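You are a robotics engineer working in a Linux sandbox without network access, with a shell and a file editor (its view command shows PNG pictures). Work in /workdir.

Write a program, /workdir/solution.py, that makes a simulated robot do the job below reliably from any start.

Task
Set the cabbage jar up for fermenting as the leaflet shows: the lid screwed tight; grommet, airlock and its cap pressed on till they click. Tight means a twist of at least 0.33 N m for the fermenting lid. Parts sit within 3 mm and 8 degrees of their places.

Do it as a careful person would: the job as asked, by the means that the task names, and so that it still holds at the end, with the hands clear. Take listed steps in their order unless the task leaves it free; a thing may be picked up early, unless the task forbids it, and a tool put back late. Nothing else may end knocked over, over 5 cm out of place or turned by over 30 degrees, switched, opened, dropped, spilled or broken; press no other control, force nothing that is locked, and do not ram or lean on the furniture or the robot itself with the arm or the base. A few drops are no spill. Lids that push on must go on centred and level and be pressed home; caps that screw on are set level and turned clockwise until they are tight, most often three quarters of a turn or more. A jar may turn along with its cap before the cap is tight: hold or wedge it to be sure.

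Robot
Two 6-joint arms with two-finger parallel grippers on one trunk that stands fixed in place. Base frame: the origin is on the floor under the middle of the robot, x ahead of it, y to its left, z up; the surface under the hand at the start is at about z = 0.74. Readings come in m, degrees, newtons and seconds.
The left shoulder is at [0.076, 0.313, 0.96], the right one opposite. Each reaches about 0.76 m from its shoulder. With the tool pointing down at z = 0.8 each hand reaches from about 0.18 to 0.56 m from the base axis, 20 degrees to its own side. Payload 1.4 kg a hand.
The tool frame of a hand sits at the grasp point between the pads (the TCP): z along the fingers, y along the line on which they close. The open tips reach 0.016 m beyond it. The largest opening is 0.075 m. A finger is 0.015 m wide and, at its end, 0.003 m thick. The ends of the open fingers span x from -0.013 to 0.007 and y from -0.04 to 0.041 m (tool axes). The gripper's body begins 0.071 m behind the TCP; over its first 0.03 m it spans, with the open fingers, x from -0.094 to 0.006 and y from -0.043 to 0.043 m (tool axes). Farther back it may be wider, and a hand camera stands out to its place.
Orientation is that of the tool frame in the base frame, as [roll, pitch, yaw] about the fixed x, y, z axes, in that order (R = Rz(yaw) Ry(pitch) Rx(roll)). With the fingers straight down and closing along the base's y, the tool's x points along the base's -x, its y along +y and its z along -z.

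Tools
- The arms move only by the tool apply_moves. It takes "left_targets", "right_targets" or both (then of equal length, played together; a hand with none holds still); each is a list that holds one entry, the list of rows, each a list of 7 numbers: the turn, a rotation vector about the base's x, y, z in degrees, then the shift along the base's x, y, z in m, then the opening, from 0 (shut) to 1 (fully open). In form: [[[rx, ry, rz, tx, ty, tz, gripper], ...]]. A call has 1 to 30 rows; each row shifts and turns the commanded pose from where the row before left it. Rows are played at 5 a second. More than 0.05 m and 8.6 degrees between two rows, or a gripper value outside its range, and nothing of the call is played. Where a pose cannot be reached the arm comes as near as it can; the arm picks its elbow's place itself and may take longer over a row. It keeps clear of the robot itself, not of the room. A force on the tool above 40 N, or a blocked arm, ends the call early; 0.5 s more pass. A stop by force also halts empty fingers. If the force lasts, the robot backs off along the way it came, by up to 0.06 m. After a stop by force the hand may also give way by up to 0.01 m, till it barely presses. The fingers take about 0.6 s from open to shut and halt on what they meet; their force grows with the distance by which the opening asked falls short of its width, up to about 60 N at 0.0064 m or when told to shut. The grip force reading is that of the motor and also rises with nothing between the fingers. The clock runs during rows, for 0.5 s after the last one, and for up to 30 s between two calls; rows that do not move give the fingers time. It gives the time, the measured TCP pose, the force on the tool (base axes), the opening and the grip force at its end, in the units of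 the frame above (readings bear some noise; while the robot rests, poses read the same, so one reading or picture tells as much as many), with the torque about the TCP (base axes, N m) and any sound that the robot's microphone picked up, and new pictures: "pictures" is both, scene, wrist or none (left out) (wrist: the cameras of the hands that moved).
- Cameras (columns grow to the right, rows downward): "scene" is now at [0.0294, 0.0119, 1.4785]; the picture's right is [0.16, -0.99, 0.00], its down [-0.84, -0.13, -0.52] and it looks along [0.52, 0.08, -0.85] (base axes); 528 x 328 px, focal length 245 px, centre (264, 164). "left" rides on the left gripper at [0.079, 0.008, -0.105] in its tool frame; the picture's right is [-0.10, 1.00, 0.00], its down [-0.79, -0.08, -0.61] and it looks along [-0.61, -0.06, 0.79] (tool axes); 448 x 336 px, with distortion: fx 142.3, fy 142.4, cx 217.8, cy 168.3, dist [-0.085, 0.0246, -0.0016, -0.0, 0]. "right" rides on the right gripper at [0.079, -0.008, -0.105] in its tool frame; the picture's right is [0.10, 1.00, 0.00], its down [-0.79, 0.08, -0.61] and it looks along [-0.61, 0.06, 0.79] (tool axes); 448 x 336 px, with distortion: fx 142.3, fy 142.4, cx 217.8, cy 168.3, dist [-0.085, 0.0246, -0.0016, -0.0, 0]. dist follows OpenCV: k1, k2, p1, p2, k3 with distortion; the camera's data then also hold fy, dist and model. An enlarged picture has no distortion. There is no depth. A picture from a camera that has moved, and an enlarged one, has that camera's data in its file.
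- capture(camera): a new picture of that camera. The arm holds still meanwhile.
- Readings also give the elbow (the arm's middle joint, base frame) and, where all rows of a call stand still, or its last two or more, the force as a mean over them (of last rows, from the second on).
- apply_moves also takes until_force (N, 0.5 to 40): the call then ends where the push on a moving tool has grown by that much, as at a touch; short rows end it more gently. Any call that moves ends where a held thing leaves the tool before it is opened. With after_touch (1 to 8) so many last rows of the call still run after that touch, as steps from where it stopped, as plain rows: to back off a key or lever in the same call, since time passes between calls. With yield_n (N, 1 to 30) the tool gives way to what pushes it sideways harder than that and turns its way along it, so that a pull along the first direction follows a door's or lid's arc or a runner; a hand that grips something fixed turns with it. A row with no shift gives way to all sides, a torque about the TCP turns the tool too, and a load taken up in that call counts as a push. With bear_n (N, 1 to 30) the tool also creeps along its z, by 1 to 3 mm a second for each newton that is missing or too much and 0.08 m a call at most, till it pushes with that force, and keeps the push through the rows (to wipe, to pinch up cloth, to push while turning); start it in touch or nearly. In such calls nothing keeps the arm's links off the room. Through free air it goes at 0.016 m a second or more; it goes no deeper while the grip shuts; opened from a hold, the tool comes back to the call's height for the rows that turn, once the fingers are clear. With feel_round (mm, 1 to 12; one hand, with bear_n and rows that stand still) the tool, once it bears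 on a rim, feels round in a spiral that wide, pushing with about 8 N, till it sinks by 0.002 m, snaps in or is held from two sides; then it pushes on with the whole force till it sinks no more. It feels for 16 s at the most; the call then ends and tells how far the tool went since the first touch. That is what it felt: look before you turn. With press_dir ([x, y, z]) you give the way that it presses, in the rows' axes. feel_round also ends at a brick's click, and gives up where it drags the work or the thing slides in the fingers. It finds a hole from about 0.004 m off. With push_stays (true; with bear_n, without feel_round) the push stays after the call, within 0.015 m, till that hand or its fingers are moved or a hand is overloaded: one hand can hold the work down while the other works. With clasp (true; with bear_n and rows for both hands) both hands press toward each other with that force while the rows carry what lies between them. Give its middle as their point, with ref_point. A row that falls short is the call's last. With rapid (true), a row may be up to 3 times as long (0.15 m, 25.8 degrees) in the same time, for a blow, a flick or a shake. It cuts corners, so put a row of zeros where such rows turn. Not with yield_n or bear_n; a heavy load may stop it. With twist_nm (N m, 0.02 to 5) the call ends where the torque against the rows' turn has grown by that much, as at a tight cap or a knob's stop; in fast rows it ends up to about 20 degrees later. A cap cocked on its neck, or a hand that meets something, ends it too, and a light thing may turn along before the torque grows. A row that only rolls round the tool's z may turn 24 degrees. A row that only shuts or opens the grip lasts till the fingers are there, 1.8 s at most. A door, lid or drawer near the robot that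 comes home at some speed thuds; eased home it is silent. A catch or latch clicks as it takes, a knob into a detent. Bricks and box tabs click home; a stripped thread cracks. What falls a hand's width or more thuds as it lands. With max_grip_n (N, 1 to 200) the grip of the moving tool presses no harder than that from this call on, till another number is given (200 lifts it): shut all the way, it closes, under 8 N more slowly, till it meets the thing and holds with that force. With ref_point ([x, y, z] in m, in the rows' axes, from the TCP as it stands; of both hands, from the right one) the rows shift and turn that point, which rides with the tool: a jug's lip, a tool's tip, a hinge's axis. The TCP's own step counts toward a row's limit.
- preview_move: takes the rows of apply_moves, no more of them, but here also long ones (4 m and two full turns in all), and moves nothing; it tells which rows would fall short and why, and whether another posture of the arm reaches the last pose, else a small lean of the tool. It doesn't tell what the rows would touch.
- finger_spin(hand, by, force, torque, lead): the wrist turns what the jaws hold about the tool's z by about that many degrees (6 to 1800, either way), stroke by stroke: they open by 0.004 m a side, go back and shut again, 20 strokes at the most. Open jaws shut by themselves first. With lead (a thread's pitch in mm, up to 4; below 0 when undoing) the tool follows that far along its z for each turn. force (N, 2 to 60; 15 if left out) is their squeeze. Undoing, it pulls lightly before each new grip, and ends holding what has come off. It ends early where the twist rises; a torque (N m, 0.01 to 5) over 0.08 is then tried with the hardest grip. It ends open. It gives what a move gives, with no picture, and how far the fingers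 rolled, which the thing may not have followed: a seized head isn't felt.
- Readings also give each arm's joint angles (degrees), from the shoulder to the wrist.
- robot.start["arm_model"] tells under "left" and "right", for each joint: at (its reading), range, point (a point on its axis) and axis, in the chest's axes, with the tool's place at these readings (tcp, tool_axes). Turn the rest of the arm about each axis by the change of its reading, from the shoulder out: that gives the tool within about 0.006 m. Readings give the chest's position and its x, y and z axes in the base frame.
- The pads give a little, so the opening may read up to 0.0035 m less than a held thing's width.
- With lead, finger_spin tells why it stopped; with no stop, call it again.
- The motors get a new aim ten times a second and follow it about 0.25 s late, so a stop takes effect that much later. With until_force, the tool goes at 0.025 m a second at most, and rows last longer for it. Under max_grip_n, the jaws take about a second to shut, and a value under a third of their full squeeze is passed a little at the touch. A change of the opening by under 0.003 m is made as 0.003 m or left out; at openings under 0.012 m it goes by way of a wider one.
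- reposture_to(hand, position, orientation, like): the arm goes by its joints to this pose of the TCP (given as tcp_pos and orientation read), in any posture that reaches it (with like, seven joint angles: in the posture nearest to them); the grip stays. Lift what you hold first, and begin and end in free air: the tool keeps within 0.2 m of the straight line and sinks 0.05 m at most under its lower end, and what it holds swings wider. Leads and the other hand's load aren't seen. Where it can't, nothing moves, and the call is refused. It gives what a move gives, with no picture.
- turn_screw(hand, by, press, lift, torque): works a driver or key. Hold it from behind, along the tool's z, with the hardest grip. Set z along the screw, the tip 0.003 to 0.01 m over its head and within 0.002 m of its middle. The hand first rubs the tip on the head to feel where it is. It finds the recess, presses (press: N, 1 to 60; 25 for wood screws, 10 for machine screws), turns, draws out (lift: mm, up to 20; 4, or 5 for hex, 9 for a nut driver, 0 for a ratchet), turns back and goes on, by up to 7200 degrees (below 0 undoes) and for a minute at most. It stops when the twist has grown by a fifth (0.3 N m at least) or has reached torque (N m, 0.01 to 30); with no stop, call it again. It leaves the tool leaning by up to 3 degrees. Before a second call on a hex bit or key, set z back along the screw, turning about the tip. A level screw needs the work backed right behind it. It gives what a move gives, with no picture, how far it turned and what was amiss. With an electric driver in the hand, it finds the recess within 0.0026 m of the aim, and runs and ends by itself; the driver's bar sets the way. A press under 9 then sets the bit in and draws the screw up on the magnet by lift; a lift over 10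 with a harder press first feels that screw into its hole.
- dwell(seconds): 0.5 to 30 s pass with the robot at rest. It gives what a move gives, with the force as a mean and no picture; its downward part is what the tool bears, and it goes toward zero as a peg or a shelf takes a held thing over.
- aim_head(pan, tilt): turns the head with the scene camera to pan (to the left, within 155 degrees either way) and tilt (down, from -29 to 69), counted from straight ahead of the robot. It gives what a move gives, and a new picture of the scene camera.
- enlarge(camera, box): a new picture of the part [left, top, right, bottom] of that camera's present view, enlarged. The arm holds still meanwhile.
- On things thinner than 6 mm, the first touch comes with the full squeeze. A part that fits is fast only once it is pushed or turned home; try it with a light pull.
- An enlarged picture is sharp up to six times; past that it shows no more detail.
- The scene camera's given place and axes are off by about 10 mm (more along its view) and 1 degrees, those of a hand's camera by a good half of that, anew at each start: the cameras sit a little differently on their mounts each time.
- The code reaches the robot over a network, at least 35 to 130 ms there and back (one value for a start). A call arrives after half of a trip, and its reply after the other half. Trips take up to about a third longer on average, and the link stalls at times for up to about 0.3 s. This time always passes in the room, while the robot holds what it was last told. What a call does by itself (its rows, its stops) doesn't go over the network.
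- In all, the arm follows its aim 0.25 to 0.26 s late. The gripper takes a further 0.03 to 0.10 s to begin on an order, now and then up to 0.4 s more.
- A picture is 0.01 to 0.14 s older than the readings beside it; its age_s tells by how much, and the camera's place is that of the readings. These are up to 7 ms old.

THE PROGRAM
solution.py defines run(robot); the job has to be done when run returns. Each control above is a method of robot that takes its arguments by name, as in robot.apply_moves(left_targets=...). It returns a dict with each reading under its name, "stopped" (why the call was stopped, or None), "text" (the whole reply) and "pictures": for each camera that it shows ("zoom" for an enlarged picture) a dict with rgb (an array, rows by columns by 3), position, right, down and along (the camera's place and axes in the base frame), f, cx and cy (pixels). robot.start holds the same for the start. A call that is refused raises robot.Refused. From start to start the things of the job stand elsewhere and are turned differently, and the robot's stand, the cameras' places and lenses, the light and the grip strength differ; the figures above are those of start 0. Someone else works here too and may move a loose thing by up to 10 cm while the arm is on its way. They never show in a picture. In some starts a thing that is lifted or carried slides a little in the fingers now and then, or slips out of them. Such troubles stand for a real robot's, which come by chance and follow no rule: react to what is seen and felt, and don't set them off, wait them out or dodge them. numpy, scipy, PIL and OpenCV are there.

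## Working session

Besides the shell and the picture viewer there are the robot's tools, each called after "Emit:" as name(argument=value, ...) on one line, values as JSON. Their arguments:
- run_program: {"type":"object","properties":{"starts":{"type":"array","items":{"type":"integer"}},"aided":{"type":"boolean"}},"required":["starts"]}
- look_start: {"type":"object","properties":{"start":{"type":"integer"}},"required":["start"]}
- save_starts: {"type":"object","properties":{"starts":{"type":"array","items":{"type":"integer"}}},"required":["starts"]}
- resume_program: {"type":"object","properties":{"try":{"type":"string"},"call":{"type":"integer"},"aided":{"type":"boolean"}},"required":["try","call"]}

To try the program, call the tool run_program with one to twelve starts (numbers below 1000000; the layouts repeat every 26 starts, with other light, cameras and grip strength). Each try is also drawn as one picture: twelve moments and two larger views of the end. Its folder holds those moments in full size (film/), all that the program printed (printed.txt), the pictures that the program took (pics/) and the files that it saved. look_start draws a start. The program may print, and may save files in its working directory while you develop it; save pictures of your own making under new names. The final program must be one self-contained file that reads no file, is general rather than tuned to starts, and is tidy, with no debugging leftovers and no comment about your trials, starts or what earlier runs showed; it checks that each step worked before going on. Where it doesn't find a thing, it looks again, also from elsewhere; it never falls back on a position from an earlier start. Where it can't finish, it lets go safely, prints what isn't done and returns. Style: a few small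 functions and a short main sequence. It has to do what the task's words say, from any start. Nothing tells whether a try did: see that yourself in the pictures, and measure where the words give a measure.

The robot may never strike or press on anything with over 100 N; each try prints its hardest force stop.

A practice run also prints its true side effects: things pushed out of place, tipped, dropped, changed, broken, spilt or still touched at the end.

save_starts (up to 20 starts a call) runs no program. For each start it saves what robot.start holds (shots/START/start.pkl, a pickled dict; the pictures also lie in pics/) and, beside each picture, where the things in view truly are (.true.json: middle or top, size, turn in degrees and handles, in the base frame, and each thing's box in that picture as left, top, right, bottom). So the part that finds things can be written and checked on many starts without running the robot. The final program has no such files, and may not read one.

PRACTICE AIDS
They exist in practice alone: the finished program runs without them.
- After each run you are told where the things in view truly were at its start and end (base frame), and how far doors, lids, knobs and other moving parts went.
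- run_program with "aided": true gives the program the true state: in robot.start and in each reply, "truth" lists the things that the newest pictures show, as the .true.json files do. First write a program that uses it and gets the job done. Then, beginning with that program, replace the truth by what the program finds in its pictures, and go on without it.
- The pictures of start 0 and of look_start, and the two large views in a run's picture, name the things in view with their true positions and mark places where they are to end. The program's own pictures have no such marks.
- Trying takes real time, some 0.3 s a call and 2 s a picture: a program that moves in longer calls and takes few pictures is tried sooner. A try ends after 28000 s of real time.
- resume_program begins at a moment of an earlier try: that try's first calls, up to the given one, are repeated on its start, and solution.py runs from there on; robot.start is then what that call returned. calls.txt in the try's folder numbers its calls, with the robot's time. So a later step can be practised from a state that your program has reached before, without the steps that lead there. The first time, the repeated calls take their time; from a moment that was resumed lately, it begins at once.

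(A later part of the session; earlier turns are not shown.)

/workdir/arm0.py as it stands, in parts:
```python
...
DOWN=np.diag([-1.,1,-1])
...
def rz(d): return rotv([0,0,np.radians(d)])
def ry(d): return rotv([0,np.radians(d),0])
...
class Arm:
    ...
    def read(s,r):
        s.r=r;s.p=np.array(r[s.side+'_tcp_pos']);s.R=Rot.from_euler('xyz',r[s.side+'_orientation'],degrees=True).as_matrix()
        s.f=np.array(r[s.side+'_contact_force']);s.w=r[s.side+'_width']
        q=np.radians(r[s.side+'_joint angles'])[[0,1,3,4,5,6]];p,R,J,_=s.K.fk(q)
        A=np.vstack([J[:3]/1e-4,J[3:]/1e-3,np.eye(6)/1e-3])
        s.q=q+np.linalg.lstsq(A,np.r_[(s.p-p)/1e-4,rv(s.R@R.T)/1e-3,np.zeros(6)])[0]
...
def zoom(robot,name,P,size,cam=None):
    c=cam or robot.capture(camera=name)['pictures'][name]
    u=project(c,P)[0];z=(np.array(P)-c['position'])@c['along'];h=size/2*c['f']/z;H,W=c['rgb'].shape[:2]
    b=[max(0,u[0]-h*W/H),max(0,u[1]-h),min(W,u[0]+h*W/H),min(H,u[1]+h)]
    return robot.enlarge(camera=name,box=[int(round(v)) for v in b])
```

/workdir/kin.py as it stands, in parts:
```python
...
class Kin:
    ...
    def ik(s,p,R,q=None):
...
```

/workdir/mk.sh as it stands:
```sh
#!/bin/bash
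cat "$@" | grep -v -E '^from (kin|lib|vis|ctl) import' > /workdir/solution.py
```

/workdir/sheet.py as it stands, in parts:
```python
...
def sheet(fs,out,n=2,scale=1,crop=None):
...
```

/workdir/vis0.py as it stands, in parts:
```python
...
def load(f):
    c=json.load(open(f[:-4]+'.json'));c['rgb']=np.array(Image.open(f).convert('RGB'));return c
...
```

View /workdir/start0/pics/000_scene.png

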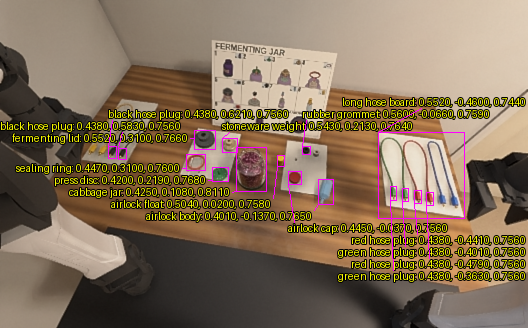

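```bash
cd /workdir && cat sheet.py dims.py t2.py t4.py t6.py lib.py; ls pics runs/008_start0 runs/008_start0/pics | head -120; cat shots/0/pics/000_scene.true.json
```

```text
import sys,glob
from PIL import Image, ImageDraw
def sheet(fs,out,n=2,scale=1,crop=None):
    ims=[Image.open(f).convert('RGB') for f in fs]
    if crop: ims=[m.crop(crop) for m in ims]
    if scale!=1: ims=[m.resize((int(m.width*scale),int(m.height*scale)),Image.LANCZOS) for m in ims]
    w=max(m.width for m in ims);h=max(m.height for m in ims)
    S=Image.new('RGB',(w*n,h*((len(ims)+n-1)//n)))
    for i,m in enumerate(ims):
        S.paste(m,(i%n*w,i//n*h))
        ImageDraw.Draw(S).text((i%n*w+2,i//n*h+2),'/'.join(fs[i].split('/')[-3::2])[-30:],fill=(255,255,0))
    S.save(out)
if __name__=='__main__':
    sheet(sys.argv[4:],sys.argv[1],int(sys.argv[2]),float(sys.argv[3]))
from vis0 import *
def fit_dims(sh,obs,fixed=(),ties=(),iters=12,prior=0.0015,sigs=None):
    v0=sh.v.copy();n=len(v0);poses=[o[1] for o in obs]
    for it in range(iters):
        sig=([3,2.5,2,2,1.5,1.5]+[1]*99)[it] if sigs is None else sigs
        H=np.eye(2*n)/prior**2;b=(v0-sh.v).ravel()/prior**2;keep=[];cnt=np.zeros(n)
        for k in fixed: H[k,k]+=1e14;b[k]+=1e14*(v0-sh.v).ravel()[k]
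        for i,j in ties:
            e=np.zeros(2*n);e[i]=1;e[j]=-1;H+=1e13*np.outer(e,e);b-=1e13*e*(e@(sh.v-v0).ravel())
        for (v,_),(c,a) in zip(obs,poses):
            P,U,N,E,res,W,G,sup=measure(v,sh,(c,a),sig);mid=c+a*sh.height/2
            J=np.c_[G,np.cross(P-mid,G)];rad=P-c-np.outer((P-c)@a,a);rad/=np.linalg.norm(rad,axis=1)[:,None]+1e-9
            D=np.zeros((len(P),n,2));g=np.c_[(G*rad).sum(1),G@a];i=E[:,7].astype(int);t=E[:,8:9];ar=np.arange(len(P))
            D[ar,i]+=g*(1-t);D[ar,(i+1)%n]+=g*t;D=D.reshape(len(P),-1);np.add.at(cnt,i,sup)
            A=np.linalg.inv(J.T@(J*W[:,None])+np.diag([1/.02**2]*3+[25]*3));B=J.T@(D*W[:,None]);r=J.T@(W*res)
            H+=D.T@(D*W[:,None])-B.T@A@B;b+=D.T@(W*res)-B.T@A@r;keep.append((A,B,r,mid))
        x=np.linalg.solve(H,b)*1.4;h=sh.height
        sh.v=sh.v+x.reshape(-1,2);sh.v[v0[:,0]==0,0]=0;sh.setup()
        for k,(A,B,r,mid) in enumerate(keep):
            y=A@(r*1.4-B@x);a=rotv(y[3:])@poses[k][1];poses[k]=(mid+y[:3]-a*h/2,a)
    print([tuple(float(round(1000*y,2)) for y in p) for p in sh.v]);print('   n',cnt.astype(int))
    return poses
def gallery(items,out,n=4,size=400,k=2):
    ims=[]
    for v,L in items:
        sh,p=L[0];im=draw(v,L,k);u=(v.px(p[0]+p[1]*sh.height/2)*k).astype(int)
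        h=min(399,int(np.hypot(sh.radius,sh.height/2)*v.f/((p[0]+p[1]*sh.height/2-v.o)@v.R[:,2])*1.15*k));u=np.clip(u,0,[v.W*k,v.H*k])
        ims.append(cv2.resize(np.pad(im,((400,400),(400,400),(0,0)))[u[1]+400-h:u[1]+400+h,u[0]+400-h:u[0]+400+h],(size,size),interpolation=cv2.INTER_AREA))
    ims+=[ims[0]*0]*(-len(ims)%n)
    Image.fromarray(np.vstack([np.hstack(ims[i:i+n]) for i in range(0,len(ims),n)])).save(out)
from vis0 import *
import glob,pickle
np.set_printoptions(precision=2,suppress=True,linewidth=200)
def mount(st,side):
    c=st['pictures'][side];R=Rot.from_euler('xyz',st[side+'_orientation'],degrees=True).as_matrix()
    return R.T@(c['position']-st[side+'_tcp_pos']),R.T@np.array([c['right'],c['down'],c['along']]).T
def apexes(v,w):
    g=v.img[...,0];out=[]
    for sg in(-1,1):
        u=v.px(np.array([0.004,sg*(w/2+0.001),0.016]));d=unit(u-v.px(np.array([0.004,sg*(w/2+0.003),0.006])))
        x0,y0=np.maximum(np.round(u).astype(int)-45,0);p=cv2.resize(g[y0:y0+90,x0:x0+90],None,fx=4,fy=4,interpolation=cv2.INTER_LINEAR)
        lo,hi=np.percentile(p,[5,60]);n,lab,stats,_=cv2.connectedComponentsWithStats((p<(lo+hi)/2).astype(np.uint8))
        k=np.bincount(lab[-1][lab[-1]>0]).argmax();yy,xx=np.nonzero(lab==k);X=(np.c_[xx,yy]+.5)/4-.5+[x0,y0]
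        s=X@d;out.append(X[s>s.max()-3].mean(0)+d*1.5)
    return out
res=[]
for d in sorted(glob.glob('runs/007*')):
    st=pickle.load(open(f'shots/{d.split("start")[1]}/start.pkl','rb'));fs=sorted(glob.glob(d+'/pics/*zoom.png'))[-4:]
    ws=[float(x) for x in open(d+'/printed.txt').read().split()]
    for k,side in enumerate(('left','right')):
        o,R=mount(st,side);A=[];b=[]
        for f,w in zip(fs[2*k:2*k+2],ws[2*k:]):
            v=View(load(f));v.o,v.R=o,R
            for sg,u in zip((-1,1),apexes(v,w)):
                r=v.ray(u);M=np.eye(3)-np.outer(r,r);A.append(np.c_[M,M[:,1]*sg]);b.append(M@(o-[0,sg*w/2,0]))
        x,rr=np.linalg.lstsq(np.vstack(A),np.hstack(b))[:2];print(d,side,o*1000,x*1000,np.sqrt(rr)*1000,v.f);res.append(x*1000)
print(np.mean(res,0),np.std(res,0))
from vis0 import *
from kin import Kin
from arm0 import rv
import pickle
from scipy.optimize import least_squares
np.set_printoptions(precision=2,suppress=True,linewidth=200)
out=pickle.load(open('cal.pkl','rb'))
def torque(K,q):
    p,R,J,P=K.fk(q);A=J[3:].T
    coms=[(1,(P[1]+P[2])/2,1.3),(2,(P[2]+P[3])/2,1.0),(3,P[4],.45),(4,P[5],.4),(5,p-R@[.044,0,.09],.7)]
    return np.array([sum(m*9.81*-np.cross(A[j],c-P[j])[2] for k,c,m in coms if k>=j) for j in range(6)])
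for s in out:
    st=pickle.load(open(f'shots/{s}/start.pkl','rb'))
    for side in('left','right'):
        K=Kin(st,side);O=[o for o in out[s] if o[1]==side and 'weight' not in o[0] and 'float' not in o[0] and o[6]>0.68]
        for sag in(0,1):
            def res(x,show=0):
                r=[]
                for n,_,q,v,p,tp,_ in O:
                    p0,R0=K.fk(q)[:2];dq=x[:6]+sag*torque(K,q)*x[12:18]
                    p1,R1=K.fk(q+dq)[:2];h=SH[n].height/2
                    oc=R0.T@(v.o-p0);c=R0.T@(p[0]+p[1]*h-v.o);M=rotv(x[9:12])
                    r.append(np.r_[(p1+R1@(oc+x[6:9]+M@c)-tp[0]-tp[1]*h)*1000,np.degrees(np.cross(tp[1],R1@M@R0.T@p[1]))[:2]*2])
                if show:return np.array(r)
                return np.r_[np.ravel(r),x[:6]/.04,x[6:9]/.005,x[9:12]/.01,x[12:]/[.003,.003,.003,.01,.01,.01]]
            x=least_squares(res,np.zeros(18),loss='soft_l1',x_scale=0.01).x;r=res(x,1)
            print(s,side,len(O),sag,'dq',np.degrees(x[:6]),'mount',x[6:9]*1000,np.degrees(x[9:12]),'sag',np.degrees(x[13:16]),'mad',np.median(abs(r),0)*[1,1,1,.5,.5])
from dims import *
import pickle,glob
np.set_printoptions(precision=2,suppress=True,linewidth=200)
def chroma(rgb):
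    l=np.log(np.asarray(rgb,np.float32)+8);return np.stack([l[...,0]-l[...,1],l[...,2]-l[...,1],l.mean(-1)],-1)
R={};items=[]
for d in sorted(glob.glob('runs/007*')):
    T=pickle.load(open(d+'/T.pkl','rb'));fs=sorted(glob.glob(d+'/pics/*zoom.png'))
    v=View(load(glob.glob(d+'/pics/00[3-5]_scene.png')[0]));X=np.stack(np.meshgrid(np.linspace(.22,.36,20),np.linspace(-.2,.25,30),[.74]),-1)[:,:,0]
    wood=np.median(chroma(v.at(v.rgb,v.px(X))).reshape(-1,3),0);R.setdefault('wood',[]).append(wood)
    for n,f in zip([n for n in T if 'hose' not in n and 'board' not in n],fs[3:]):
        if n not in SH:continue
        v=View(load(f));sh=SH[n];tp=true_pose(T[n],sh);best=None
        for a in([tp[1]] if T[n]['tilt']<30 else [np.array([np.cos(y),np.sin(y),0]) for y in np.arange(12)*np.pi/6]):
            mid=np.array(T[n]['centre']);p=shift_search(v,sh,(mid-a*sh.height/2,a),45);p,q=fit([v],sh,p,(4,4,3,3,2,2,1.5,1,1))
            if best is None or q>best[1]:best=p,q
        p,q=best;m=cv2.erode(mask(v,sh,p),np.ones((3,3)))>0;C=chroma(v.rgb)
        c=np.median(C[m],0);R.setdefault(n,[]).append(np.r_[c[:2]-wood[:2],c[2]-np.median(C[...,2]),q,np.median(abs(C[m]-c),0)]);items.append((v,[(sh,p)]))
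for n in R: print(n,'\n',np.array(R[n]).T[:4])
gallery(items,'pics/a.png',8,200,3)
import numpy as np, time, pickle
from kin import *
np.set_printoptions(precision=4,suppress=True,linewidth=200)
DOWN=np.diag([-1.,1,-1])
def rv(R): return Rot.from_matrix(R).as_rotvec()
def rz(d): return rotv([0,0,np.radians(d)])
def ry(d): return rotv([0,np.radians(d),0])
def rx(d): return rotv([np.radians(d),0,0])
class Arm:
    def __init__(s,robot,side):
        s.robot=robot;s.side=side;s.take(robot.start);s.cp,s.cR=s.p.copy(),s.R.copy();s.g=1.
    def take(s,r):
        s.r=r;s.p=np.array(r[s.side+'_tcp_pos']);s.R=Rot.from_euler('xyz',r[s.side+'_orientation'],degrees=True).as_matrix()
        s.f=np.array(r[s.side+'_contact_force']);s.w=r[s.side+'_width'];s.q=np.array(r[s.side+'_joint angles'])
    def rows(s,rows,**k):
        r=s.robot.apply_moves(**{s.side+'_targets':[[list(map(float,x)) for x in rows]]},**k);s.take(r);return r
    def go(s,p,R=None,g=None,step=0.03,hold=1,**k):
        R=s.cR if R is None else R
        if g is not None:s.g=g
        d=np.array(p)-s.cp;w=np.degrees(rv(R@s.cR.T))
        n=int(max(1,np.ceil(np.linalg.norm(d)/step),np.ceil(np.linalg.norm(w)/7)))
        rows=[[*w/n,*d/n,s.g]]*n+[[0]*6+[s.g]]*hold
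        for i in range(0,len(rows),30): r=s.rows(rows[i:i+30],**k)
        s.cp,s.cR=np.array(p,float),R
        return r
    def show(s,tag=''):
        print(tag,s.side,'p',s.p,'err mm',(1000*(s.p-s.cp)).round(1),'rot',np.degrees(rv(s.R@s.cR.T)).round(1),'f',s.f,'w',s.w,'q',s.q,'stop',s.r['stopped'])
def project(c,P):
    d=np.atleast_2d(P)-c['position'];z=d@c['along'];x=d@c['right']/z;y=d@c['down']/z
    if 'dist' in c:
        k=c['dist'];r2=x*x+y*y;m=1+k[0]*r2+k[1]*r2*r2
        x,y=x*m+2*k[2]*x*y,y*m+k[2]*(r2+2*y*y)
    return np.c_[c['cx']+c['f']*x,c['cy']+c.get('fy',c['f'])*y]
def zoom(robot,name,P,size,cam=None):
    c=cam or robot.capture(camera=name)['pictures'][name]
    u=project(c,P)[0];z=(np.array(P)-c['position'])@c['along'];h=size/2*c['f']/z;H,W=c['rgb'].shape[:2]
    b=[max(0,u[0]-h*W/H),max(0,u[1]-h),min(W,u[0]+h*W/H),min(H,u[1]+h)]
    return robot.enlarge(camera=name,box=[int(round(v)) for v in b])
def truth(r): return {t['name']:t for t in r.get('truth',[])}
class JArm(Arm):
    def __init__(s,robot,side):
        s.K=Kin(robot.start,side);Arm.__init__(s,robot,side);s.cq=s.K.ik(s.p,s.R,s.qq)
        s.cp,s.cR=s.K.fk(s.cq)[:2]
    def take(s,r):
        Arm.take(s,r);s.qq=np.radians(s.q[[0,1,3,4,5,6]])
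    def qs(s,Q,hold=0,**k):
        rows=[]
        for q in Q:
            p,R=s.K.fk(q)[:2];rows.append([*np.degrees(rv(R@s.cR.T)),*(p-s.cp),s.g]);s.cp,s.cR,s.cq=p,R,q
        rows+=[[0]*6+[s.g]]*hold
        k.setdefault('pictures','none')
        for i in range(0,len(rows),30): r=s.rows(rows[i:i+30],**k)
        return r
    def goq(s,q,step=0.03,**k):
        n=1
        while True:
            Q=np.linspace(s.cq,q,n+1);F=[s.K.fk(x)[:2] for x in Q]
            if all(np.linalg.norm(a[0]-b[0])<step and np.linalg.norm(rv(a[1]@b[1].T))<0.13 for a,b in zip(F,F[1:])):break
            n+=1
        return s.qs(Q[1:],**k)
    def go(s,p,R=None,g=None,**k):
        R=s.cR if R is None else R
        if g is not None:s.g=g
        q=s.K.ik(np.array(p,float),R,s.cq)
        if q is None: print('UNREACHABLE',p);return s.r
        return s.goq(q,**k)
pics:
a.png
b.png

runs/008_start0:
calls.txt
film
film.png
log.pkl
pics
printed.txt
solution.py

runs/008_start0/pics:
000_left.json
000_left.png
000_right.json
000_right.png
000_scene.json
000_scene.png
004_zoom.json
004_zoom.png
006_zoom.json
006_zoom.png
014_zoom.json
014_zoom.png
022_zoom.json
022_zoom.png
029_zoom.json
029_zoom.png
034_zoom.json
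034_zoom.png
040_zoom.json
040_zoom.png
051_zoom.json
051_zoom.png
059_zoom.json
059_zoom.png
067_zoom.json
067_zoom.png
075_zoom.json
075_zoom.png
083_zoom.json
083_zoom.png
094_zoom.json
094_zoom.png
102_zoom.json
102_zoom.png
106_zoom.json
106_zoom.png
114_zoom.json
114_zoom.png
122_zoom.json
122_zoom.png
131_zoom.json
131_zoom.png
139_zoom.json
139_zoom.png
147_zoom.json
147_zoom.png
155_zoom.json
155_zoom.png
162_zoom.json
162_zoom.png
172_zoom.json
172_zoom.png
176_zoom.json
176_zoom.png
184_zoom.json
184_zoom.png
192_zoom.json
192_zoom.png
196_zoom.json
196_zoom.png
202_zoom.json
202_zoom.png
204_zoom.json
204_zoom.png
213_zoom.json
213_zoom.png
220_zoom.json
220_zoom.png
228_zoom.json
228_zoom.png
236_zoom.json
236_zoom.png
243_zoom.json
243_zoom.png
253_zoom.json
253_zoom.png
260_zoom.json
260_zoom.png
268_zoom.json
268_zoom.png
275_zoom.json
275_zoom.png
283_zoom.json
283_zoom.png
292_zoom.json
292_zoom.png
300_zoom.json
300_zoom.png
307_zoom.json
307_zoom.png
314_zoom.json
314_zoom.png
322_zoom.json
322_zoom.png
331_zoom.json
331_zoom.png
339_zoom.json
339_zoom.png
346_zoom.json
346_zoom.png
353_zoom.json
353_zoom.png
361_zoom.json
361_zoom.png
{"time_s": 0.0, "things": [{"name": "cabbage jar", "centre": [0.425, 0.108, 0.811], "size": [0.095, 0.095, 0.142], "yaw": 18.0, "tilt": 0, "foot_top_z": [0.74, 0.882], "box": [236, 147, 266, 191]}, {"name": "press disc", "centre": [0.42, 0.219, 0.768], "size": [0.055, 0.055, 0.04], "yaw": 166.0, "tilt": 0, "foot_top_z": [0.748, 0.788], "box": [212, 167, 228, 181]}, {"name": "stoneware weight", "centre": [0.543, 0.213, 0.764], "size": [0.052, 0.049, 0.033], "yaw": -166.0, "tilt": 0, "foot_top_z": [0.748, 0.781], "box": [222, 138, 237, 152]}, {"name": "sealing ring", "centre": [0.447, 0.31, 0.76], "size": [0.065, 0.064, 0.008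], "yaw": -90.0, "tilt": 0, "foot_top_z": [0.756, 0.763], "box": [186, 154, 205, 170]}, {"name": "airlock float", "centre": [0.504, 0.02, 0.758], "size": [0.024, 0.024, 0.036], "yaw": 168.0, "tilt": 0, "foot_top_z": [0.74, 0.776], "box": [277, 155, 284, 166]}, {"name": "fermenting lid", "centre": [0.552, 0.31, 0.766], "size": [0.075, 0.075, 0.036], "yaw": -90.0, "tilt": 0, "foot_top_z": [0.748, 0.784], "box": [194, 130, 215, 149]}, {"name": "rubber grommet", "centre": [0.56, -0.066, 0.759], "size": [0.028, 0.027, 0.022], "yaw": -40.0, "tilt": 0, "foot_top_z": [0.748, 0.77], "box": [302, 146, 310, 154]}, {"name": "airlock body", "centre": [0.401, -0.137, 0.765], "size": [0.036, 0.036, 0.084], "yaw": -102.0, "tilt": 90, "foot_top_z": [0.743, 0.787], "box": [318, 179, 333, 204]}, {"name": "airlock cap", "centre": [0.445, -0.037, 0.756], "size": [0.041, 0.041, 0.016], "yaw": 62.0, "tilt": 0, "foot_top_z": [0.748, 0.764], "box": [288, 171, 301, 184]}, {"name": "red hose plug", "centre": [0.438, -0.441, 0.756], "size": [0.016, 0.018, 0.04], "yaw": 5.0, "tilt": 90, "foot_top_z": [0.748, 0.764], "box": [414, 190, 421, 203]}, {"name": "green hose plug", "centre": [0.438, -0.401, 0.756], "size": [0.016, 0.018, 0.04], "yaw": -15.0, "tilt": 90, "foot_top_z": [0.748, 0.764], "box": [402, 188, 408, 201]}, {"name": "red hose plug", "centre": [0.438, -0.479, 0.756], "size": [0.016, 0.018, 0.04], "yaw": -19.0, "tilt": 90, "foot_top_z": [0.748, 0.764], "box": [426, 192, 433, 205]}, {"name": "green hose plug", "centre": [0.438, -0.363, 0.756], "size": [0.016, 0.018, 0.04], "yaw": 10.0, "tilt": 90, "foot_top_z": [0.748, 0.764], "box": [390, 186, 396, 200]}, {"name": "black hose plug", "centre": [0.438, 0.583, 0.756], "size": [0.016, 0.018, 0.04], "yaw": -37.0, "tilt": 90, "foot_top_z": [0.748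, 0.764], "box": [118, 148, 126, 159]}, {"name": "black hose plug", "centre": [0.438, 0.621, 0.756], "size": [0.016, 0.018, 0.04], "yaw": 36.0, "tilt": 90, "foot_top_z": [0.748, 0.764], "box": [108, 146, 116, 158]}, {"name": "long hose board", "centre": [0.552, -0.46, 0.744], "size": [0.24, 0.31, 0.008], "yaw": -90.0, "tilt": 0, "foot_top_z": [0.74, 0.748], "box": [378, 132, 464, 218]}]}
```

```bash
cd /workdir && ls runs/007_start2/pics | head -60 | tr '\n' ' '; python - <<'E'
import glob
from sheet import sheet
fs=[]
for s in (2,3,5,6):
    fs+=sorted(glob.glob(f'runs/007_start{s}/pics/*zoom.png'))[:3]
sheet(fs,'pics/a.png',3,1)
import pickle
from PIL import Image
import numpy as np
T,log=pickle.load(open('runs/008_start0/log.pkl','rb'))
ims=[z['pictures']['zoom']['rgb'] for n,s,r,z in log if 'jar' in n]
print(len(ims))
Image.fromarray(np.vstack([np.hstack(ims[:3]),np.hstack(ims[5:8])])).save('pics/b.png')
E
```

```text
000_left.json 000_left.png 000_right.json 000_right.png 000_scene.json 000_scene.png 003_scene.json 003_scene.png 004_zoom.json 004_zoom.png 005_zoom.json 005_zoom.png 006_zoom.json 006_zoom.png 007_zoom.json 007_zoom.png 008_zoom.json 008_zoom.png 009_zoom.json 009_zoom.png 010_zoom.json 010_zoom.png 011_zoom.json 011_zoom.png 012_zoom.json 012_zoom.png 013_zoom.json 013_zoom.png 014_zoom.json 014_zoom.png 015_zoom.json 015_zoom.png 019_zoom.json 019_zoom.png 021_zoom.json 021_zoom.png 026_zoom.json 026_zoom.png 028_zoom.json 028_zoom.png 10
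```

View /workdir/pics/a.png

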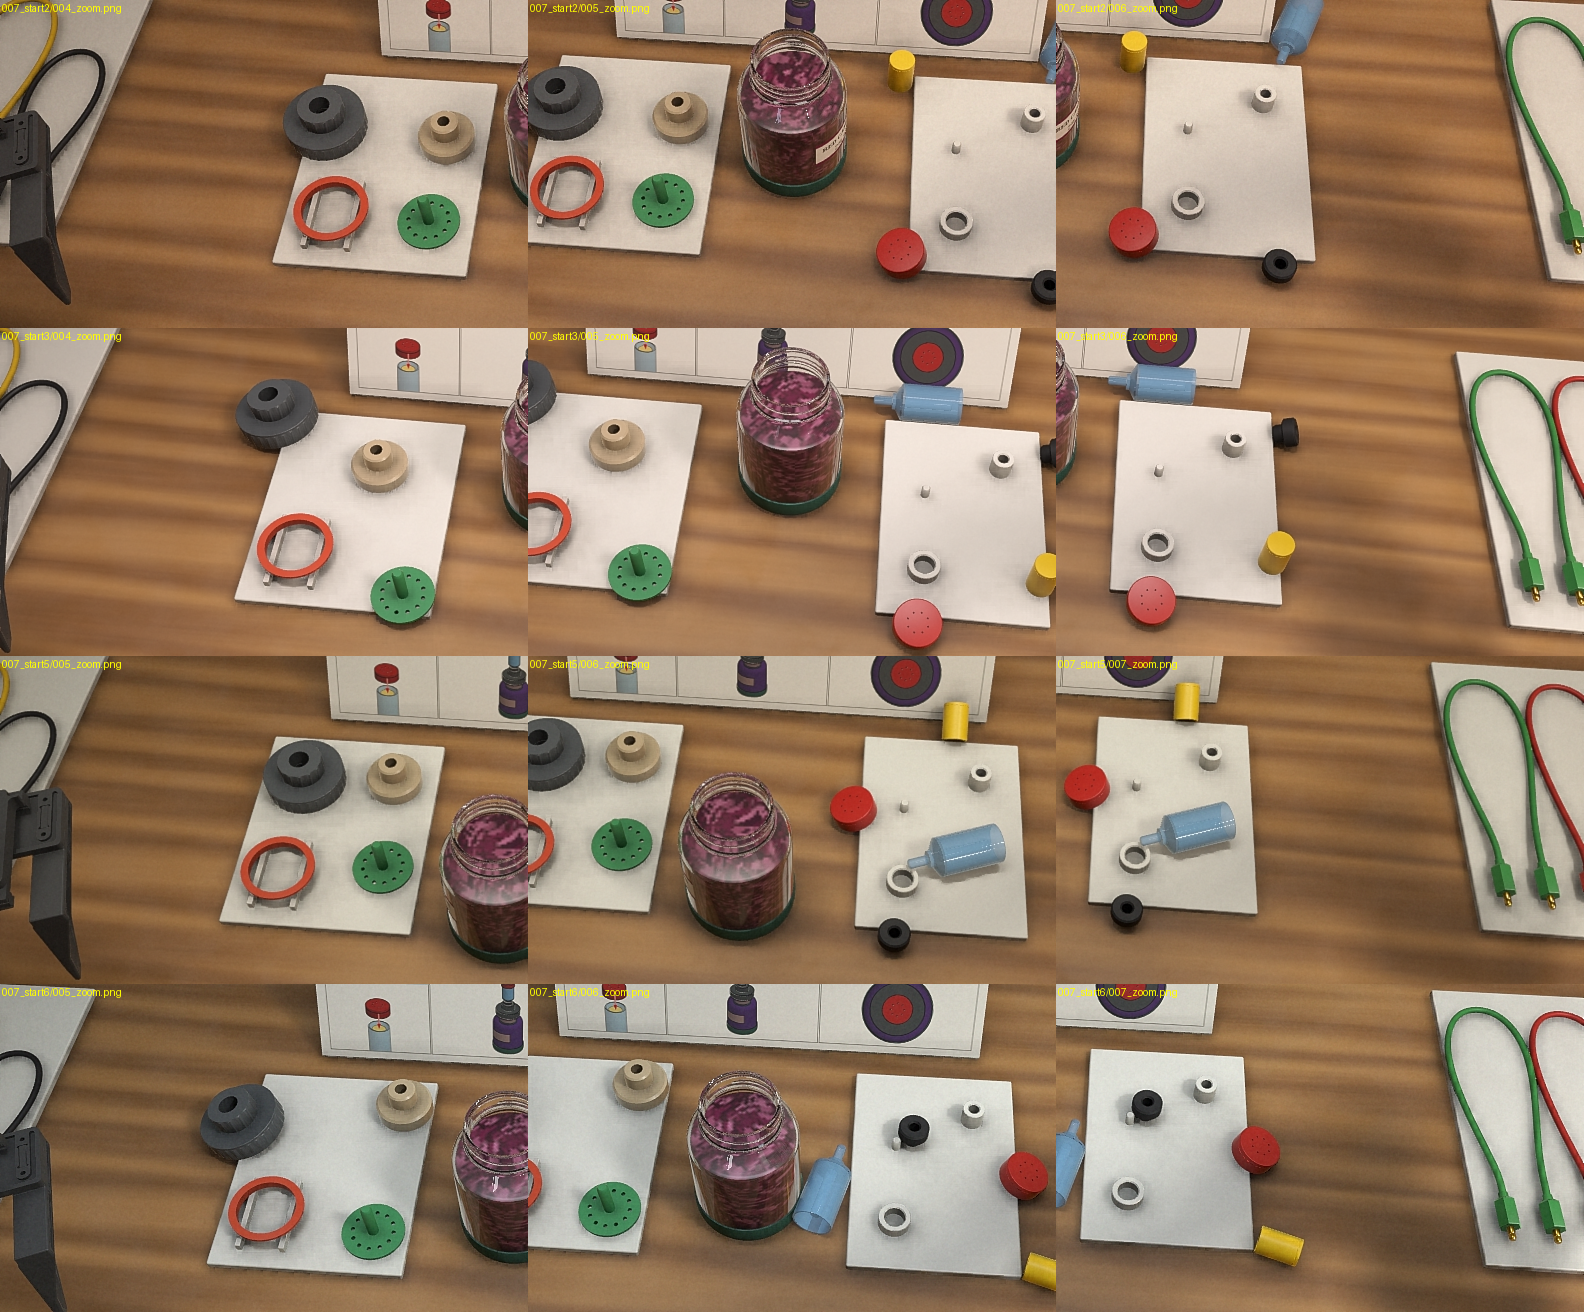

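View /workdir/pics/b.png

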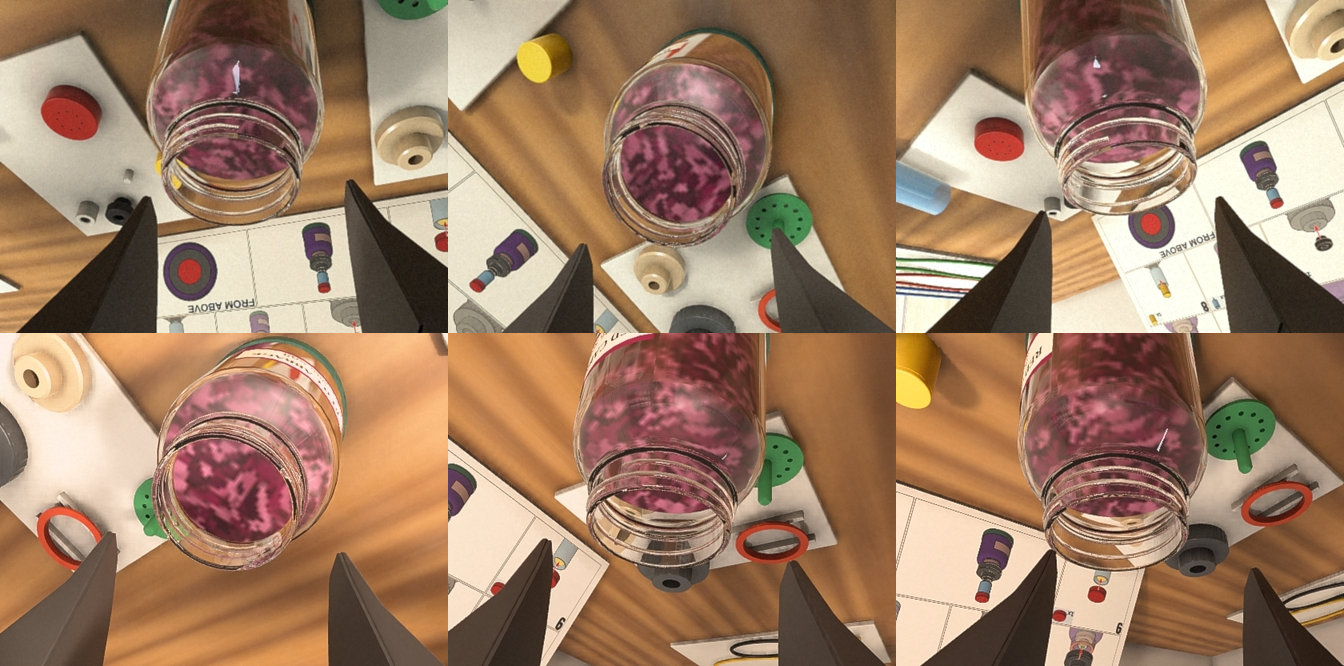

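```bash
cd /workdir && cat > exp/e5.py <<'E'
def run(robot):
    a=Arm(robot,'right');a.g=0
    def raw(tag,rows,**k):
        r=robot.apply_moves(right_targets=[[list(map(float,x))+[a.g] for x in rows]],pictures='none',**k);a.read(r)
        print(tag,'t',r['t'],'p',(a.p*1000).round(1),'dq',np.degrees(a.q-q0).round(1),'f',a.f,'tq',r['right_wrist_torque'],r['stopped'],'|',r['text'].split('\n')[0][:200]);return r
    Z=[[0]*6]
    for tilt in(0,10):
        R=rz(45)@ry(-tilt)@DOWN;P=np.array([0.28,-0.06,0.785])
        q=a.K.ik(P,R,a.q)
        r=robot.reposture_to(hand='right',position=P.tolist(),orientation=Rot.from_matrix(R).as_euler('xyz',degrees=True).tolist());a.read(r);q0=q
        print('reposture',r['text'] if tilt==0 else '',np.degrees(a.q-q).round(2))
        if tilt==0: print(robot.preview_move(right_targets=[[[0,0,0,0,0,-0.01,0]]]))
        raw('still',Z*3)
        r=raw('touch',[[0,0,0,0,0,-0.005]]*12,until_force=4)
        if tilt==0:print(r['text'])
        raw('still',Z*3)
        for i in range(4):raw('push5',[[0,0,0,0,0,-0.005]]+Z*3)
        raw('up20',[[0,0,0,0,0,0.01]]*2+Z*3)
        raw('up20',[[0,0,0,0,0,0.01]]*2+Z*3)
        raw('dn20',[[0,0,0,0,0,-0.01]]*2+Z*3)
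        for f in(10,25):
            r=raw('bear%d'%f,Z*20,bear_n=f)
            if tilt==0 and f==10:print(r['text'])
            raw('still',Z*3)
        r=raw('bear25 dir stay',Z*20,bear_n=25,press_dir=[0,0,-1],push_stays=True)
        raw('still',Z*3)
        raw('up20',[[0,0,0,0,0,0.01]]*2+Z*3)
        raw('up20',[[0,0,0,0,0,0.01]]*2+Z*3)
E
./mk.sh kin.py arm0.py exp/e5.py; python t4.py | head -12
```

```text
0 left 14 0 dq [ 1.07 -0.29  2.2  -4.    1.42 -2.03] mount [  1.07   1.77 -18.49] [-0.06 -0.14  0.05] sag [0. 0. 0.] mad [1.22 0.54 1.53 0.23 0.5 ]
0 left 14 1 dq [ 0.94 -4.81  2.72 -3.3   1.44 -1.65] mount [-0.23  0.1  -8.5 ] [-0.19  0.16  0.08] sag [0.24 0.1  0.36] mad [0.59 0.47 1.15 0.22 0.16]
0 right 8 0 dq [ 0.57  1.6  -0.07 -2.38  0.73 -3.45] mount [  0.14   0.6  -10.5 ] [ 0.17 -0.52 -0.14] sag [0. 0. 0.] mad [0.75 0.65 0.19 0.32 0.26]
0 right 8 1 dq [ 0.61  0.24  0.59 -2.21  0.74 -3.46] mount [ 0.2   0.22 -6.46] [ 0.15 -0.51 -0.13] sag [ 0.06 -0.05  0.18] mad [0.96 0.6  0.14 0.34 0.31]
9 left 12 0 dq [ 0.77  0.96 -0.2  -0.68  1.3  -2.1 ] mount [ 0.82 -5.51 -6.96] [-0.07  0.33  0.22] sag [0. 0. 0.] mad [0.48 0.94 0.51 0.1  0.13]
9 left 12 1 dq [ 0.74 -0.13 -0.15 -0.6   1.24 -2.08] mount [ 0.49 -5.83 -3.76] [-0.17  0.35  0.22] sag [0.05 0.02 0.48] mad [0.4  1.   0.53 0.11 0.12]
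9 right 6 0 dq [-1.32  0.92 -0.05 -0.15 -1.81  1.64] mount [1.95 0.59 3.65] [0.33 0.33 0.06] sag [0. 0. 0.] mad [0.56 0.33 0.66 0.21 0.13]
9 right 6 1 dq [-1.32  1.59 -0.09 -0.18 -1.79  1.44] mount [1.77 0.49 5.53] [0.27 0.3  0.06] sag [-0.09  0.04  0.23] mad [0.64 0.36 0.54 0.19 0.09]
7 left 15 0 dq [-0.01  0.82 -0.08 -0.63  0.51  2.85] mount [-5.52 -2.52 -4.81] [ 0.13  0.97 -0.06] sag [0. 0. 0.] mad [0.42 0.59 0.53 0.15 0.25]
7 left 15 1 dq [-0.03  0.14  0.07 -0.58  0.46  2.85] mount [-5.64 -2.61 -2.57] [ 0.07  0.97 -0.05] sag [ 0.03 -0.01  0.35] mad [0.42 0.66 0.54 0.14 0.31]
7 right 4 0 dq [ 0.87  2.51 -3.62  4.12  2.93 -0.15] mount [ 0.7  -2.96  6.4 ] [-0.59  0.45  0.06] sag [0. 0. 0.] mad [0.53 0.36 0.49 0.51 0.16]
7 right 4 1 dq [ 0.84  3.05 -3.07  4.05  2.9  -0.13] mount [ 0.59 -2.84  4.98] [-0.56  0.48  0.06] sag [-0.03 -0.11 -0.21] mad [0.45 0.39 0.43 0.52 0.13]
```

Emit:
run_program(starts=[0])

```text
start 0: the program ran to its end; ended at 75 s after 39 calls; force stops 0; side effects: none; picture: runs/009_start0/film.png
truly, at the start (base frame, m): cabbage jar middle [0.425, 0.108, 0.811], turned 18.0 degrees; press disc middle [0.42, 0.219, 0.768], turned 166.0 degrees; stoneware weight middle [0.543, 0.213, 0.764], turned -166.0 degrees; sealing ring middle [0.447, 0.31, 0.76], turned -90.0 degrees; airlock float middle [0.504, 0.02, 0.758], turned 168.0 degrees; fermenting lid middle [0.552, 0.31, 0.766], turned -90.0 degrees; rubber grommet middle [0.56, -0.066, 0.759], turned -40.0 degrees; airlock body middle [0.401, -0.137, 0.765], turned -102.0 degrees; airlock cap middle [0.445, -0.037, 0.756], turned 62.0 degrees; red hose plug middle [0.438, -0.441, 0.756], turned 5.0 degrees; green hose plug middle [0.438, -0.401, 0.756],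 turned -15.0 degrees; red hose plug middle [0.438, -0.479, 0.756], turned -19.0 degrees; green hose plug middle [0.438, -0.363, 0.756], turned 10.0 degrees; black hose plug middle [0.438, 0.583, 0.756], turned -37.0 degrees; black hose plug middle [0.438, 0.621, 0.756], turned 36.0 degrees; long hose board middle [0.552, -0.46, 0.744], turned -90.0 degrees
truly, at the end (base frame, m): cabbage jar middle [0.425, 0.108, 0.811], turned 18.0 degrees; press disc middle [0.42, 0.219, 0.768], turned 166.0 degrees; stoneware weight middle [0.543, 0.213, 0.764], turned -166.0 degrees; sealing ring middle [0.447, 0.31, 0.76], turned -90.0 degrees; airlock float middle [0.504, 0.02, 0.758], turned 168.0 degrees; fermenting lid middle [0.552, 0.31, 0.766], turned -90.0 degrees; rubber grommet middle [0.56, -0.066, 0.759], turned -40.0 degrees; airlock body middle [0.401, -0.137, 0.765], turned -102.0 degrees; airlock cap middle [0.445, -0.037, 0.756], turned 62.0 degrees; airlock board middle [0.502, -0.07, 0.753], turned -90.0 degrees; green hose plug middle [0.438, -0.363, 0.756], turned 10.0 degrees; black hose plug middle [0.438, 0.583, 0.756], turned -37.0 degrees; black hose plug middle [0.438, 0.621, 0.756], turned 36.0 degrees; yellow hose plug middle [0.438, 0.659, 0.756], turned -13.0 degrees; green hose plug middle [0.438, -0.401, 0.756], turned -15.0 degrees; jar weight board middle [0.502, 0.27, 0.748], turned -90.0 degrees
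: 37.9
reposture  [ 0.09  1.39 -1.22  2.35 -1.3  -0.77]
still t 40.0 p [274.9 -60.7 780.1] dq [ 0.   1.4 -0.7  1.1 -1.3 -0.8] f [ 1.6  1.  -1.2] tq [-0.03, 0.06, 0.03] None | t: 40.0
touch t 42.6 p [279.6 -54.  756.2] dq [ 0.1  4.8  1.  -6.4 -1.4 -0.8] f [-0.7  0.9  6.3] tq [-0.05, 0.01, 0.03] stopped in row 10 (right hand): the force on the tool changed by as much as was asked; the commanded pose now lies on the row's line, as far along as the tool got | t: 42.6
still t 43.8 p [279.6 -54.  756.2] dq [ 0.1  4.8  1.  -6.4 -1.4 -0.8] f [-1.8 -0.5  6.1] tq [-0.01, 0.01, 0.02] None | t: 43.8
push5 t 45.2 p [279.6 -54.1 756. ] dq [ 0.1  4.8  1.  -6.5 -1.4 -0.8] f [-1.9 -0.2  6.4] tq [-0.06, 0.0, 0.03] None | t: 45.2
push5 t 46.5 p [279.5 -54.  755.7] dq [ 0.2  4.9  1.  -6.5 -1.4 -0.7] f [-2.4 -1.   7.1] tq [-0.07, 0.02, 0.01] None | t: 46.5
push5 t 47.9 p [279.2 -53.9 755.5] dq [ 0.2  4.9  1.  -6.5 -1.4 -0.8] f [-1.6 -1.9  9.7] tq [-0.06, 0.06, 0.0] None | t: 47.9
push5 t 49.3 p [279.6 -54.2 755.3] dq [ 0.1  4.9  1.  -6.6 -1.4 -0.8] f [-2.1 -2.9 11.4] tq [-0.05, 0.09, -0.03] None | t: 49.3
up20 t 50.9 p [279.8 -54.2 756.2] dq [ 0.1  4.8  1.  -6.4 -1.4 -0.8] f [-1.6  0.   6.6] tq [-0.04, -0.06, 0.0] None | t: 50.9
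up20 t 52.5 p [275.2 -59.  764.4] dq [ 0.1  3.3  1.  -3.6 -1.4 -0.8] f [ 0.2  0.  -0.8] tq [0.03, -0.02, -0.01] None | t: 52.5
dn20 t 54.1 p [279.6 -54.2 763. ] dq [ 0.1  3.5  1.  -5.4 -1.4 -0.8] f [-0.7 -0.4  1.1] tq [0.0, 0.0, 0.0] None | t: 54.1
bear10 t 58.6 p [278.7 -54.6 755.6] dq [ 0.2  4.9  1.  -6.3 -1.4 -0.7] f [-2.9 -3.  10.3] tq [-0.01, 0.03, 0.01] None | t: 58.6
still t 59.8 p [278.7 -54.6 755.6] dq [ 0.2  4.9  1.  -6.3 -1.4 -0.7] f [-1.9 -3.8 10.4] tq [-0.05, 0.01, 0.0] None | t: 59.8
bear25 t 64.4 p [278.9 -54.3 754.6] dq [ 0.2  5.8 -0.3 -4.8 -1.4 -0.8] f [-4.6 -5.3 25.1] tq [-0.09, 0.07, 0.0] None | t: 64.4
still t 65.6 p [278.9 -54.3 754.6] dq [ 0.2  5.8 -0.3 -4.8 -1.4 -0.8] f [-4.2 -5.  25.3] tq [-0.08, 0.1, 0.02] None | t: 65.6
bear25 dir stay t 70.2 p [279.  -54.3 754.7] dq [ 0.2  5.9 -0.4 -4.7 -1.4 -0.8] f [-5.1 -4.2 25.7] tq [-0.09, 0.06, 0.01] None | t: 70.2
still t 71.4 p [279.  -54.3 754.7] dq [ 0.2  5.9 -0.4 -4.7 -1.4 -0.8] f [-4.4 -5.3 25.5] tq [-0.1, 0.06, -0.01] None | t: 71.4
up20 t 73.0 p [279.1 -54.5 755.8] dq [ 0.2  5.6 -0.4 -4.6 -1.4 -0.7] f [-2.1 -0.8 15.6] tq [-0.08, 0.01, -0.03] None | t: 73.0
up20 t 74.6 p [279.2 -54.3 756.6] dq [ 0.2  5.5 -0.4 -4.4 -1.4 -0.8] f [-0.7  0.5  2.7] tq [0.0, -0.03, 0.01] None | t: 74.6
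```

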